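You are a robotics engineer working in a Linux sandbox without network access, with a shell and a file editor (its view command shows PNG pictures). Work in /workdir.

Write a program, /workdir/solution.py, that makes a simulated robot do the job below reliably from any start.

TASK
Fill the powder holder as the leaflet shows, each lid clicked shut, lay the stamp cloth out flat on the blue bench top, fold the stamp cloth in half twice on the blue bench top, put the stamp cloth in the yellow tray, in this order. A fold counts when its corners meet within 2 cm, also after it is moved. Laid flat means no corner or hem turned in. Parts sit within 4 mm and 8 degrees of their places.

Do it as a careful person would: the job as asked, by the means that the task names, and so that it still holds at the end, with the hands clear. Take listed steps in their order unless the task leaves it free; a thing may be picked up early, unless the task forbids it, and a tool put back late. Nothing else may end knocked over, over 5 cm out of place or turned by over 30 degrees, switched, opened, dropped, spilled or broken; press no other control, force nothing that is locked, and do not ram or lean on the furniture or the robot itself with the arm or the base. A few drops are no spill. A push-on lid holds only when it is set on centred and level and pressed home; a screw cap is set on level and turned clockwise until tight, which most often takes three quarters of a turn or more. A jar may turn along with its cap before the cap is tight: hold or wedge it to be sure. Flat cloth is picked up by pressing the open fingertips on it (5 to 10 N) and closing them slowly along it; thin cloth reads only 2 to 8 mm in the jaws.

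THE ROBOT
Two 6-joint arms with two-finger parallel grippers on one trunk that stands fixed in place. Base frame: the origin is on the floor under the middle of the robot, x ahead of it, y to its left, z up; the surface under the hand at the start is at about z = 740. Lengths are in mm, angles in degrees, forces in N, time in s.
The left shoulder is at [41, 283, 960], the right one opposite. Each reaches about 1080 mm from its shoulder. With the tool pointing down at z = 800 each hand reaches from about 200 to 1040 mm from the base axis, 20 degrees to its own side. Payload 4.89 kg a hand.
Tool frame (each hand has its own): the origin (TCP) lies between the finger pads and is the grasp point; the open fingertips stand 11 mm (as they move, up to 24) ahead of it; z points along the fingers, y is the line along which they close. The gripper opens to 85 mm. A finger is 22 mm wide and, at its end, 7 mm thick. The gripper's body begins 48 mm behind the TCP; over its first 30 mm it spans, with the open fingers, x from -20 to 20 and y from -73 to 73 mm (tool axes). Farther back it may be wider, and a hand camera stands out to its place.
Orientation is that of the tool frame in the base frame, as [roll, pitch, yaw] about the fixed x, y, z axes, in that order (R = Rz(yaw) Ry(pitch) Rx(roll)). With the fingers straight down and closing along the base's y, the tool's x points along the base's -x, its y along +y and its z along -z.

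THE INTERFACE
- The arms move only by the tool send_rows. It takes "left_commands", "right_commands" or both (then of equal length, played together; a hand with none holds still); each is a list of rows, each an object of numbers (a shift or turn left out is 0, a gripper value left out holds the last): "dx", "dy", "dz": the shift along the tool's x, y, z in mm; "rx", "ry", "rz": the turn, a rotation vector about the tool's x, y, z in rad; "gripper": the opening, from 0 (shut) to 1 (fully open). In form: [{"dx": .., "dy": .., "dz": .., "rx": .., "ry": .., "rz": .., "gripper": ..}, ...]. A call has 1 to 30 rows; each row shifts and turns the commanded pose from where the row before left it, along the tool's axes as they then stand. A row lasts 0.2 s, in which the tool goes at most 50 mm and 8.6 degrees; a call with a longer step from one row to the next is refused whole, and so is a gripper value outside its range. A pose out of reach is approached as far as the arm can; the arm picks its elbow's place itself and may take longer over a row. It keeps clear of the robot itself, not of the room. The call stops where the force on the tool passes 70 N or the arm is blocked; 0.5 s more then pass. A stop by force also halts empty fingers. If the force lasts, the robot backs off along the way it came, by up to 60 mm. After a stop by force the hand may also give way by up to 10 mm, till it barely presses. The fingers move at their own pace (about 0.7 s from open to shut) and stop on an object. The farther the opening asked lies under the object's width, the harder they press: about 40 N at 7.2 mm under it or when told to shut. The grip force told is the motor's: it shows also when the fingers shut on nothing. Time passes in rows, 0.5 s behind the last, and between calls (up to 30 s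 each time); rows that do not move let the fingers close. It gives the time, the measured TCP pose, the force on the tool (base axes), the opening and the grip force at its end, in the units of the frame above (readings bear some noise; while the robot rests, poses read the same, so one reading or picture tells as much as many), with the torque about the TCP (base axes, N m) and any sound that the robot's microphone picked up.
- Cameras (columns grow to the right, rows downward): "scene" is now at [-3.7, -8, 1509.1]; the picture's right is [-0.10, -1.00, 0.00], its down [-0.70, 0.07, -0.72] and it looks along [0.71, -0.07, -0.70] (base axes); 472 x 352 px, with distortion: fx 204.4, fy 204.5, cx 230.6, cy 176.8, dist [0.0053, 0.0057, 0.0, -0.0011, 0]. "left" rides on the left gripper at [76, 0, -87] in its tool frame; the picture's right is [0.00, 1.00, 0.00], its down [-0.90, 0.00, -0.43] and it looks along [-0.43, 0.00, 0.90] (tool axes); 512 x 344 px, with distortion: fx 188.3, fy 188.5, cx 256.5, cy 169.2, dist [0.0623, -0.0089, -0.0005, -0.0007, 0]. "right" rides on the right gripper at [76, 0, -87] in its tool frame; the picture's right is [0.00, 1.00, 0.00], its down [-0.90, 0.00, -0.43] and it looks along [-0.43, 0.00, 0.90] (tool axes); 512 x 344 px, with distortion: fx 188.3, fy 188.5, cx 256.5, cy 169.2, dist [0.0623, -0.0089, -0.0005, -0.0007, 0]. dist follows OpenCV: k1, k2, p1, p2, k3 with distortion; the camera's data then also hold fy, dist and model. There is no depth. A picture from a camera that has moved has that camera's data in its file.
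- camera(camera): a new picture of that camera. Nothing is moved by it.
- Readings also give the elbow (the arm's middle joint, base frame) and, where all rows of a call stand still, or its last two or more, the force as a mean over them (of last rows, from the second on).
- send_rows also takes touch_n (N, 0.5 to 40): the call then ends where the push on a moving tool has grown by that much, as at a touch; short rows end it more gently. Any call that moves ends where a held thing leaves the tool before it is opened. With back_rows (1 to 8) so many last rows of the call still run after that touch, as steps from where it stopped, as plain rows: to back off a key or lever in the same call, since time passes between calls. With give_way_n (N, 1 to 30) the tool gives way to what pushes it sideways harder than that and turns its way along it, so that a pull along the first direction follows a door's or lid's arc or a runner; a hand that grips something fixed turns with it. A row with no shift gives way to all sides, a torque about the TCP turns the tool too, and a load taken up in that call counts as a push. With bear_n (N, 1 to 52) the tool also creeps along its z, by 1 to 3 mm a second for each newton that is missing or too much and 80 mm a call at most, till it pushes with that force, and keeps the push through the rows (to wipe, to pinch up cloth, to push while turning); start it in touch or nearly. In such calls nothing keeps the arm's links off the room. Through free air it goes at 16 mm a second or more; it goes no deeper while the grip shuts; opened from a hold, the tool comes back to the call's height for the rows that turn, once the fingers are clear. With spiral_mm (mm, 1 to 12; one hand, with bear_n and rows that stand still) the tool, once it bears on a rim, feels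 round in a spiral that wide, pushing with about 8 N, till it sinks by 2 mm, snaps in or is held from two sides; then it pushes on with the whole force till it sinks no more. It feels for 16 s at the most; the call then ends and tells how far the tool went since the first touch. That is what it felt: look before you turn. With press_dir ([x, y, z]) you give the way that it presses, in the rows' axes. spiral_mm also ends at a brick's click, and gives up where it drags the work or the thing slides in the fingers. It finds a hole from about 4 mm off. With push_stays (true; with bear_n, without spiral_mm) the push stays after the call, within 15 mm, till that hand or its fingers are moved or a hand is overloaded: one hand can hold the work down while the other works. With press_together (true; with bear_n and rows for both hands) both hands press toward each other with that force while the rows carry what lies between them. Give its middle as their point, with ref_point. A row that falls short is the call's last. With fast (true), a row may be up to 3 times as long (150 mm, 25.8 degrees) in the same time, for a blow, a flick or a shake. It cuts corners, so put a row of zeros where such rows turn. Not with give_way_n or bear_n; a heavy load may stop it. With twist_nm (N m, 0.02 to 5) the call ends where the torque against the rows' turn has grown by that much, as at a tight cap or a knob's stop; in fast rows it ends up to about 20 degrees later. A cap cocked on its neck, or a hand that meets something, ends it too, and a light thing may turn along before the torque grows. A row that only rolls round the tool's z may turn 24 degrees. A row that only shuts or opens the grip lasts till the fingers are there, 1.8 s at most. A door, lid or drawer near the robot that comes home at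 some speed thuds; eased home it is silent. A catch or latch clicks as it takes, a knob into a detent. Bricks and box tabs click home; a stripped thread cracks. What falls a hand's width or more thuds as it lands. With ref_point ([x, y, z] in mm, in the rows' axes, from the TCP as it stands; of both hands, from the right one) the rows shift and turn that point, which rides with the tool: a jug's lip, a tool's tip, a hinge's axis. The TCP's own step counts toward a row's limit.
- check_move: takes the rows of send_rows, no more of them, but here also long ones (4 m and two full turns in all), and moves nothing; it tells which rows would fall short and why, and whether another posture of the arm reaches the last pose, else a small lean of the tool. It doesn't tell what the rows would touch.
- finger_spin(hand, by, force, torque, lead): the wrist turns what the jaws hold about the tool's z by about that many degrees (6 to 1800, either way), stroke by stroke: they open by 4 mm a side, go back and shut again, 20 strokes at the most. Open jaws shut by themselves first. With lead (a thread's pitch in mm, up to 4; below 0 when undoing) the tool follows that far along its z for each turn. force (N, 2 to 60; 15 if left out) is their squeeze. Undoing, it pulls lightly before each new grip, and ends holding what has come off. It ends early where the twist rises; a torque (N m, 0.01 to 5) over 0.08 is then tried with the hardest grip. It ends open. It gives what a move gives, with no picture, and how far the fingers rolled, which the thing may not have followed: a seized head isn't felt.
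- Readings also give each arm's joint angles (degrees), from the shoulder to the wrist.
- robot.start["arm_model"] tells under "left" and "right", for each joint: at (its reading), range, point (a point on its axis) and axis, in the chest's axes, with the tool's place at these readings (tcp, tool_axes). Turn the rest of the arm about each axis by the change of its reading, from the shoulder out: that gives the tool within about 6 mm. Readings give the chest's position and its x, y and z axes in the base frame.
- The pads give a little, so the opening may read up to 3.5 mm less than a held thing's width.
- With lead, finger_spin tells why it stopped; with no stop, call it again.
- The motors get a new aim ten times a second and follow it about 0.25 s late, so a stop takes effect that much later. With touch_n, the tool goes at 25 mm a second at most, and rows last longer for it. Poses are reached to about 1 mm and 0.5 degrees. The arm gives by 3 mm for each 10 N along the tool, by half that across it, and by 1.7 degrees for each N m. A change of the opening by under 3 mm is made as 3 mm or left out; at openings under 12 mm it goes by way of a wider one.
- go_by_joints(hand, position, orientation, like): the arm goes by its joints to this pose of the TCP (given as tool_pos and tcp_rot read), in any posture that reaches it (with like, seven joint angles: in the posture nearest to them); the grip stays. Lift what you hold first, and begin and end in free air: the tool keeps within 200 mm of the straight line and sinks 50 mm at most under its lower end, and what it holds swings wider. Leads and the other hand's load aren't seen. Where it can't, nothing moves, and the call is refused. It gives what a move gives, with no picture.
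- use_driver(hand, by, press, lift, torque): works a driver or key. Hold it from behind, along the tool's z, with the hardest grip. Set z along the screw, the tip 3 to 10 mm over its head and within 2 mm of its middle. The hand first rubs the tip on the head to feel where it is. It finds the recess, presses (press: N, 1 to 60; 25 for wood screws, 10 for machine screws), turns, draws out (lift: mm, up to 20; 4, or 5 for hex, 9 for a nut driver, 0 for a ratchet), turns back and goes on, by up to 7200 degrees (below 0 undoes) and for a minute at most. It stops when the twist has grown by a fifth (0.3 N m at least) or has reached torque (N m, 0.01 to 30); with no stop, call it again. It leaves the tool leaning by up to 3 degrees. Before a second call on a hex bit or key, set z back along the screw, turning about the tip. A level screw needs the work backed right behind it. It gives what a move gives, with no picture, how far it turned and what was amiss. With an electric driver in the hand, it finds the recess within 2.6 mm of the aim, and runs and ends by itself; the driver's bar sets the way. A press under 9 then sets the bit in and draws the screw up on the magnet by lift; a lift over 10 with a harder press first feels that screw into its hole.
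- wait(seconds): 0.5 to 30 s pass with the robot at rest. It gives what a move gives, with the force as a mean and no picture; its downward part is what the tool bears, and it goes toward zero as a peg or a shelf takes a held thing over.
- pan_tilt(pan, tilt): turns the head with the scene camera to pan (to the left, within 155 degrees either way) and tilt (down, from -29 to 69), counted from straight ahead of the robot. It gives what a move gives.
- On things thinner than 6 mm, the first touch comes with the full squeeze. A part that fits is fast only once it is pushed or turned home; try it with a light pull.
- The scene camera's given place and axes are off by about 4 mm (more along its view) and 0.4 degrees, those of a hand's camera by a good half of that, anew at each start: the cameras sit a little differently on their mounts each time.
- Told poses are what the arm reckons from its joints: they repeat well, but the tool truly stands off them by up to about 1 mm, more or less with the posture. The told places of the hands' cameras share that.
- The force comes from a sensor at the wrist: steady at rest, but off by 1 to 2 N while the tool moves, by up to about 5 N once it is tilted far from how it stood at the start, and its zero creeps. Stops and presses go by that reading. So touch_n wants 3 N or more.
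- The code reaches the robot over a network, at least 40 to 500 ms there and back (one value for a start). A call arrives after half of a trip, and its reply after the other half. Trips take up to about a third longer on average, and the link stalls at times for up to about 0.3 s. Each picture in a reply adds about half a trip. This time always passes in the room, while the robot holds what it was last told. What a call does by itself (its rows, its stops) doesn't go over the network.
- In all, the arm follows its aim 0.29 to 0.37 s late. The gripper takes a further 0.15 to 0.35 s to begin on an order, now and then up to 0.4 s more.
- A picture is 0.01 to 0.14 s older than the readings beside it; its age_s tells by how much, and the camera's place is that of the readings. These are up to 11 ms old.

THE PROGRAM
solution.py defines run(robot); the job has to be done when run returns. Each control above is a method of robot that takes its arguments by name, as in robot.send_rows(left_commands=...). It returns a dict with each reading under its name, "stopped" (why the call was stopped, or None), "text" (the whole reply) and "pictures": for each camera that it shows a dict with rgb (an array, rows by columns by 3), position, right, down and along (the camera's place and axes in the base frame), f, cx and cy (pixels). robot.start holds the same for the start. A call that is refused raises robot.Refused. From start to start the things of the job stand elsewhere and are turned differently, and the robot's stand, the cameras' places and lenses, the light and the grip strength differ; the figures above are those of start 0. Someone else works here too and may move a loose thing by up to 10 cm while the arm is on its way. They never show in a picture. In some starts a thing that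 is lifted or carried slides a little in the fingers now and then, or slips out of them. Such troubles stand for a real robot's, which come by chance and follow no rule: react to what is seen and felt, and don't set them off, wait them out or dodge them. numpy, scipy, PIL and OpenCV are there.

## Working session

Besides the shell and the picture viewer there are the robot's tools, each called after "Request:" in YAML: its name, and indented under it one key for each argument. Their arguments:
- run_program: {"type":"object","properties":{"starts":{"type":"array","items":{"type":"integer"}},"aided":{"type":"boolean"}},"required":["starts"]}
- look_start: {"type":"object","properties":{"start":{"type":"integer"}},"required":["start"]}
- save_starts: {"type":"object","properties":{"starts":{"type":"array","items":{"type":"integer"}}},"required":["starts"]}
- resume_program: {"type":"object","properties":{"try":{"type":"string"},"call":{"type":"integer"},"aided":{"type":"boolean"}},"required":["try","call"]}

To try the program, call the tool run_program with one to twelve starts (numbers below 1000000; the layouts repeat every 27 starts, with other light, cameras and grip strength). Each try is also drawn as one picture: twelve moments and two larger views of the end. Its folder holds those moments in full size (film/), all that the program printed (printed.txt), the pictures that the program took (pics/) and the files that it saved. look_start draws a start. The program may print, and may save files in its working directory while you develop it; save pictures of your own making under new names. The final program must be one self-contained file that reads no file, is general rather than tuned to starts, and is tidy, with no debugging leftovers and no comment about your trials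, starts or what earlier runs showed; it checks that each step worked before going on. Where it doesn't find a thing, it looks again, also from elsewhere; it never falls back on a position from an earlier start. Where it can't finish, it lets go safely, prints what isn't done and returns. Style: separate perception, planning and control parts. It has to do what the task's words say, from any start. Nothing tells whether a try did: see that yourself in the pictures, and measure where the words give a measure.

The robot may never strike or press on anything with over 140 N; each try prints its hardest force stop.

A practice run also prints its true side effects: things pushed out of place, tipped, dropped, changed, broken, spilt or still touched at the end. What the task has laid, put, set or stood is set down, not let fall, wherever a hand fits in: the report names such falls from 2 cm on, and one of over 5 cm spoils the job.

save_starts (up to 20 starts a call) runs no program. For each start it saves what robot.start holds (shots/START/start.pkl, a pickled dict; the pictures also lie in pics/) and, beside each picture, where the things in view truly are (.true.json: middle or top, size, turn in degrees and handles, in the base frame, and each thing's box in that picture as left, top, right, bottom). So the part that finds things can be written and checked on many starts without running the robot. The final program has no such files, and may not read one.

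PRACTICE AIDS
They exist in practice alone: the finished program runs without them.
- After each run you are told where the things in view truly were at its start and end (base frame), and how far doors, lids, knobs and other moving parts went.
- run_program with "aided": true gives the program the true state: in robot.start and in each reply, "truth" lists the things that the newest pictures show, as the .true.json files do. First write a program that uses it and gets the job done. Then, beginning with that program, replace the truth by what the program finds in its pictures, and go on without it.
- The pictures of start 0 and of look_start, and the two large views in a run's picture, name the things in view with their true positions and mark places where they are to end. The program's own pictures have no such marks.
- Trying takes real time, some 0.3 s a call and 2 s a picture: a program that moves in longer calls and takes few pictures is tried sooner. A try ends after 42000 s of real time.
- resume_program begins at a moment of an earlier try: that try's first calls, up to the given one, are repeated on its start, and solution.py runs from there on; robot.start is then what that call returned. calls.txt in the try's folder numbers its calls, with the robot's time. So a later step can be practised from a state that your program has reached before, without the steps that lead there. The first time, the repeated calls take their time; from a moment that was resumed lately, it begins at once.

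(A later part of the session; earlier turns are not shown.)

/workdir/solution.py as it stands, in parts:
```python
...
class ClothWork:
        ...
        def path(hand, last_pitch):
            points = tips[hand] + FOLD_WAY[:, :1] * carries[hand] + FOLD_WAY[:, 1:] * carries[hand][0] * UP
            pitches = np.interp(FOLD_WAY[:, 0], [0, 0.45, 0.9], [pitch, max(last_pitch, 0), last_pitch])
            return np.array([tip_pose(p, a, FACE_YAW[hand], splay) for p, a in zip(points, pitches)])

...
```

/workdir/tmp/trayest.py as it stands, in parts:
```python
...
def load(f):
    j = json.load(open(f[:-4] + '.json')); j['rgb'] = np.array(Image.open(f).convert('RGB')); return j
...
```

View /workdir/tmp/ends34.png

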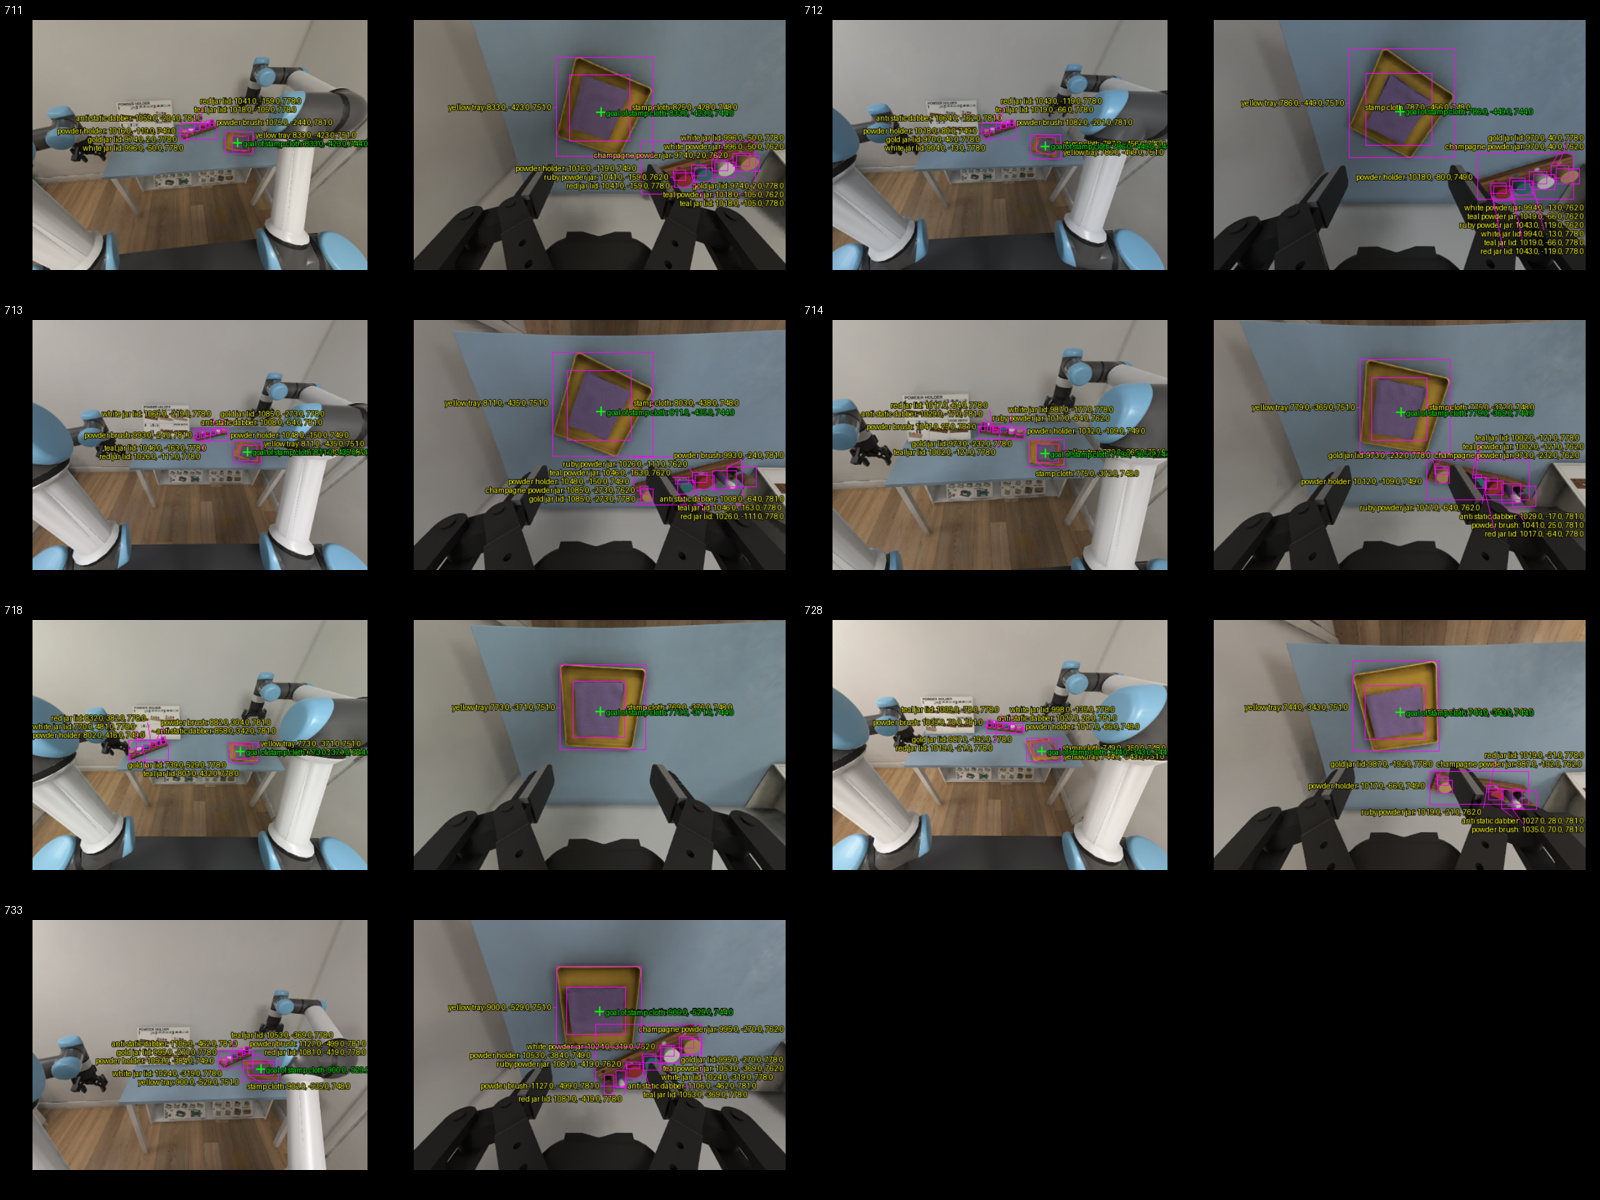

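```bash
cd /workdir; for s in 711 712 713 714 715 716 718 724 728 733; do (python3 tmp/rep.py 034 $s > tmp/rep/$s.txt 2>&1 &) ; done; sleep 1; while pgrep -f tmp/rep.py >/dev/null; do sleep 2; done
python3 - <<'E'
from PIL import Image, ImageDraw
ss=[711,712,713,714,715,716,718,724,728,733]
S=Image.new('RGB',(6*250,5*265),'black')
for i,s in enumerate(ss):
    L=[l.split() for l in open(f'/workdir/tmp/rep/{s}.txt') if l.strip()]
    seq=[(int(l[0]),l[-1]) for l in L if l[-1] in('FLAT','F1','F2')]
    print(s,len(L),' '.join(f'{k}@{n}' for n,k in seq))
    for j,k in enumerate(('FLAT','F1','F2')):
        ns=[n for n,kk in seq if kk==k]
        if ns:
            im=Image.open(f'/workdir/tmp/rep/{s}/{ns[-1]:04d}.png').resize((248,248))
            x,y=((i%2)*3+j)*250,(i//2)*265
            S.paste(im,(x,y+14)); ImageDraw.Draw(S).text((x+3,y+1),f'{s} {k}',fill='white')
S.save('/workdir/tmp/stages34.png')
E
```

```text
711 16 FLAT@367 FLAT@369 FLAT@376 F1@385 F1@392 F2@401 F2@410 F2@422
712 78 FLAT@306 F1@322 F1@330 F1@337 F2@346 F2@355 F2@373 F2@383 F2@401 F2@410 F2@428 F2@437 FLAT@574 F1@597 F1@605 F2@613 F2@622 F2@647 FLAT@971 FLAT@979 FLAT@986 F1@994 F1@1001 F2@1009 F2@1018 F2@1030
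713 27 FLAT@334 FLAT@342 F1@350 F1@358 FLAT@495 FLAT@502 FLAT@509 F1@518 F1@525 F2@533 F2@543 F2@554
714 12 FLAT@315 FLAT@323 F1@331 F1@339 F2@347 F2@357 F2@369
715 194 FLAT@335 FLAT@343 FLAT@350 F1@359 F1@366 F2@375 F2@385 F2@410 F1@682 F1@689 FLAT@748 F1@763 F1@771 F2@779 F2@813 FLAT@926 FLAT@934 F1@942 F1@949 F2@957 F2@966 F1@1098 FLAT@1877 FLAT@2138 FLAT@2145 F1@2153 F1@2160 F2@2168 F2@2178 F2@2185 FLAT@2280 FLAT@2288 F1@2296 F1@2303 F2@2311 F2@2320 F2@2331
716 14 FLAT@536 FLAT@543 F1@552 F1@559 F2@568 F2@577 F2@588
718 14 FLAT@361 FLAT@374 FLAT@376 FLAT@384 F1@392 F1@400 F2@408 F2@418 F2@430
724 12 FLAT@422 FLAT@429 FLAT@437 F1@445 F1@453 F2@461 F2@471 F2@482
728 11 FLAT@300 F1@308 F1@316 F2@325 F2@334 F2@346
733 12 FLAT@332 FLAT@340 FLAT@347 F1@356 F1@363 F2@372 F2@381 F2@393
```

View /workdir/tmp/stages34.png

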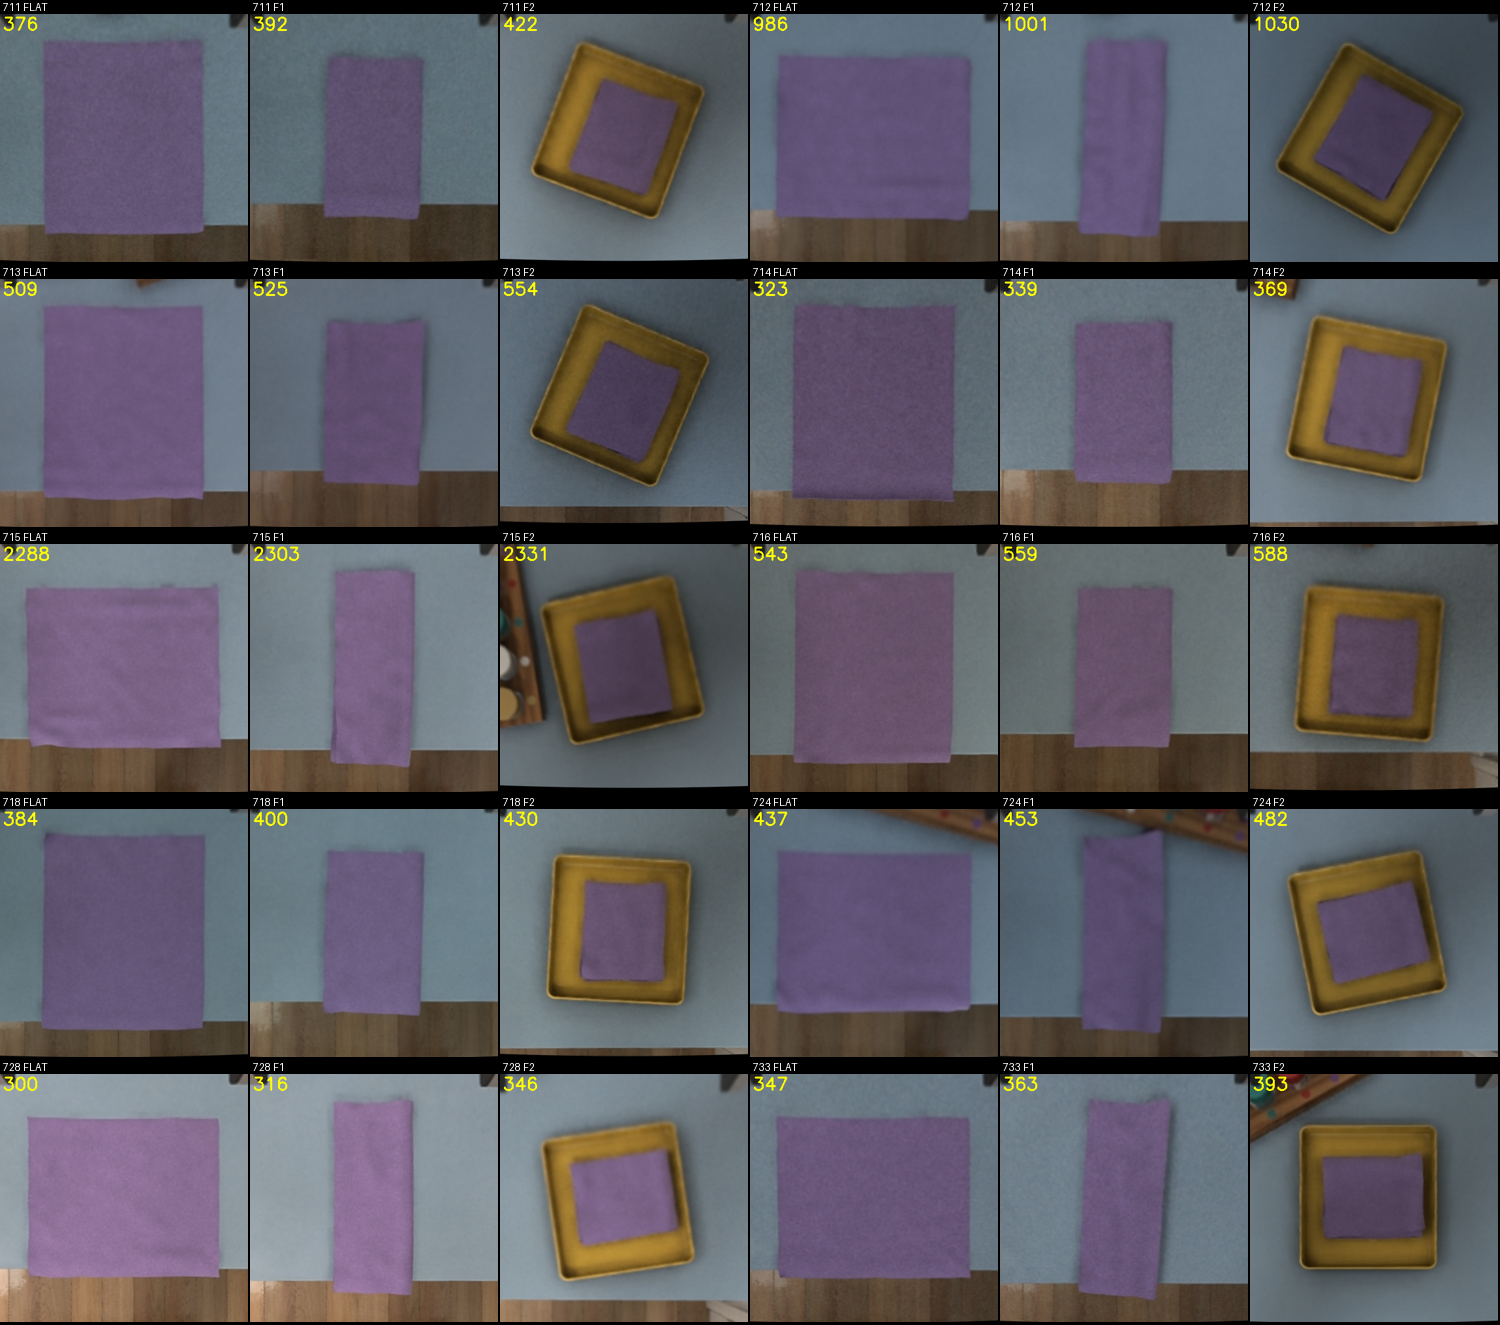

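```bash
cd /workdir; python3 - <<'E'
import glob, os, json
from PIL import Image, ImageDraw
def sheet(s, lo, hi, out, step=1, n=12):
    fs=sorted(glob.glob(f'runs/034_start{s}/pics/*.png'),key=lambda f:int(os.path.basename(f).split('_')[0]))
    fs=[f for f in fs if lo<=int(os.path.basename(f).split('_')[0])<=hi]
    rows=[]
    for f in fs:
        p=json.load(open(f[:-4]+'.json'))['position']; rows.append((f,p))
    print(s,[(os.path.basename(f)[:-4],[round(v) for v in p]) for f,p in rows if p[2]<1000])
    low=[f for f,p in rows if p[2]<1000][::step][:n]
    S=Image.new('RGB',(3*512,(len(low)+2)//3*344))
    for i,f in enumerate(low):
        im=Image.open(f).convert('RGB'); ImageDraw.Draw(im).text((4,4),f'{s} '+os.path.basename(f),fill='yellow'); S.paste(im,(i%3*512,i//3*344))
    S.save(out)
sheet(724,235,400,'tmp/s724.png',2,6)
sheet(716,150,380,'tmp/s716.png',3,9)
E
diff solution.py runs/034_start733/solution.py && echo "solution.py is the tested file"; grep -n -i "truth\|open(\|pickle\|debug\|TODO\|start [0-9]\|trial\|print(" solution.py; wc -l solution.py
```

```text
724 [('240_right', [720, 248, 974]), ('248_right', [833, -222, 953]), ('256_right', [892, -37, 956]), ('272_right', [889, -37, 958]), ('288_right', [890, -36, 958]), ('304_right', [890, -35, 958]), ('320_right', [888, -36, 958]), ('336_right', [890, -36, 957]), ('352_right', [890, -36, 957]), ('367_right', [890, -36, 958])]
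716 [('156_right', [883, -210, 913]), ('175_right', [647, 237, 954]), ('183_right', [878, -209, 928]), ('201_right', [649, 238, 970]), ('209_right', [878, -207, 944]), ('228_right', [651, 238, 938]), ('236_right', [877, -209, 912]), ('254_right', [650, 238, 952]), ('262_right', [880, -207, 928]), ('280_right', [650, 238, 971]), ('287_right', [877, -205, 946]), ('306_right', [653, 241, 938]), ('313_right', [879, -209, 915]), ('338_right', [726, 47, 938]), ('345_right', [864, -184, 914]), ('351_right', [847, -197, 971]), ('358_right', [653, 133, 938]), ('365_right', [871, -140, 913]), ('372_right', [864, -150, 971]), ('379_right', [846, 83, 951])]
solution.py is the tested file
1866:                print(f'Looking again, as {trouble}.')
1902:        print(f'Not done: {", ".join(undone)}.' if undone else 'The job is done.')
1913 solution.py
```

View /workdir/tmp/s724.png

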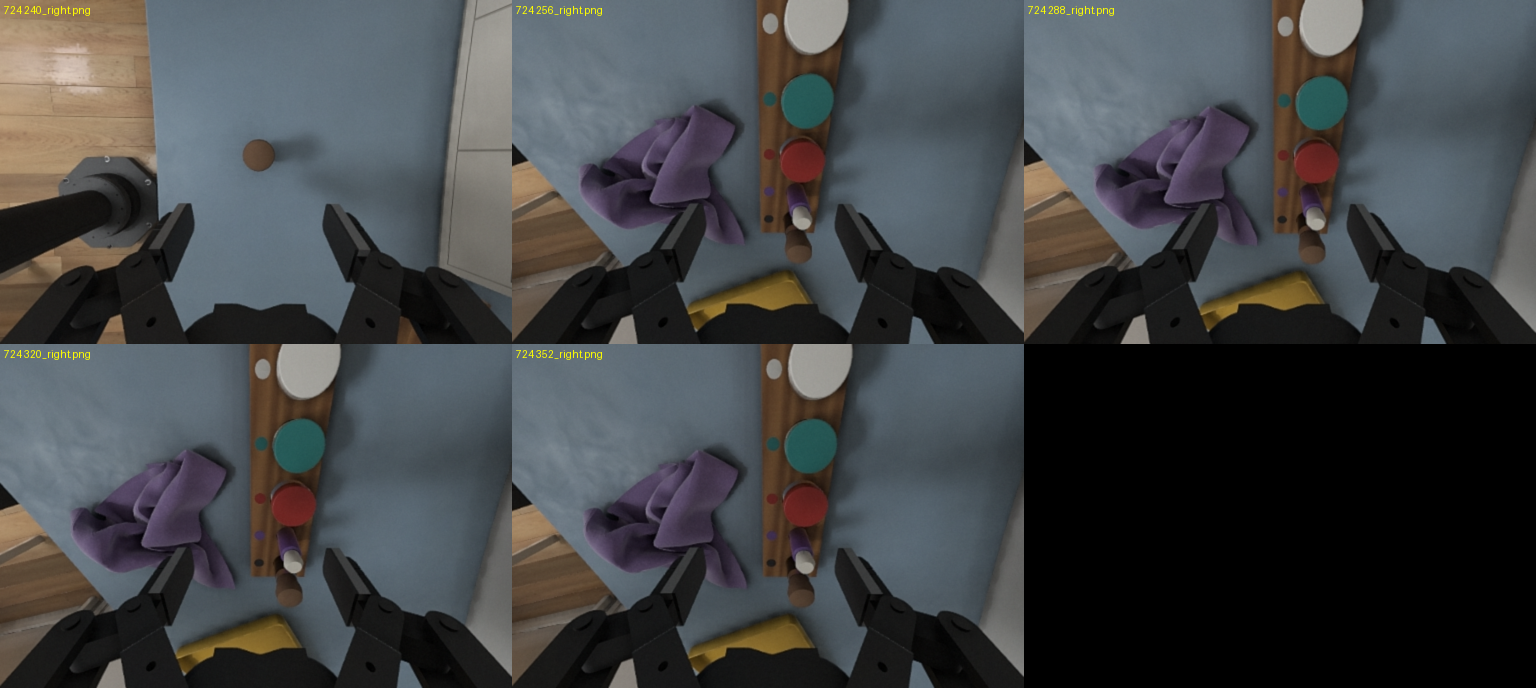

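View /workdir/tmp/s716.png

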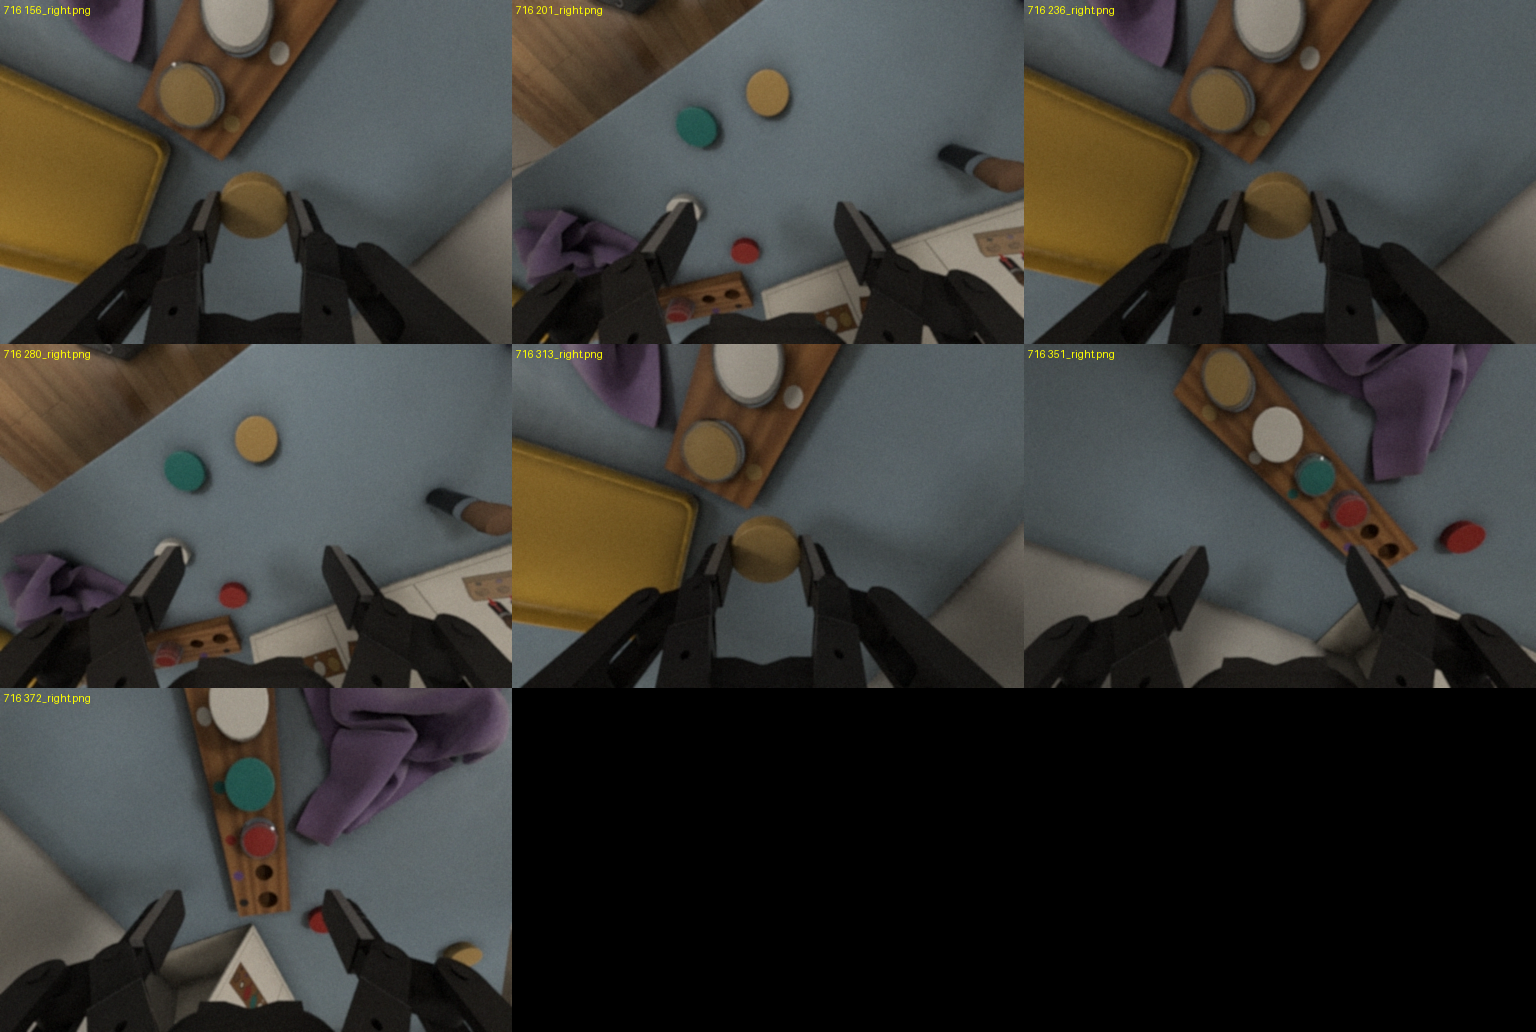

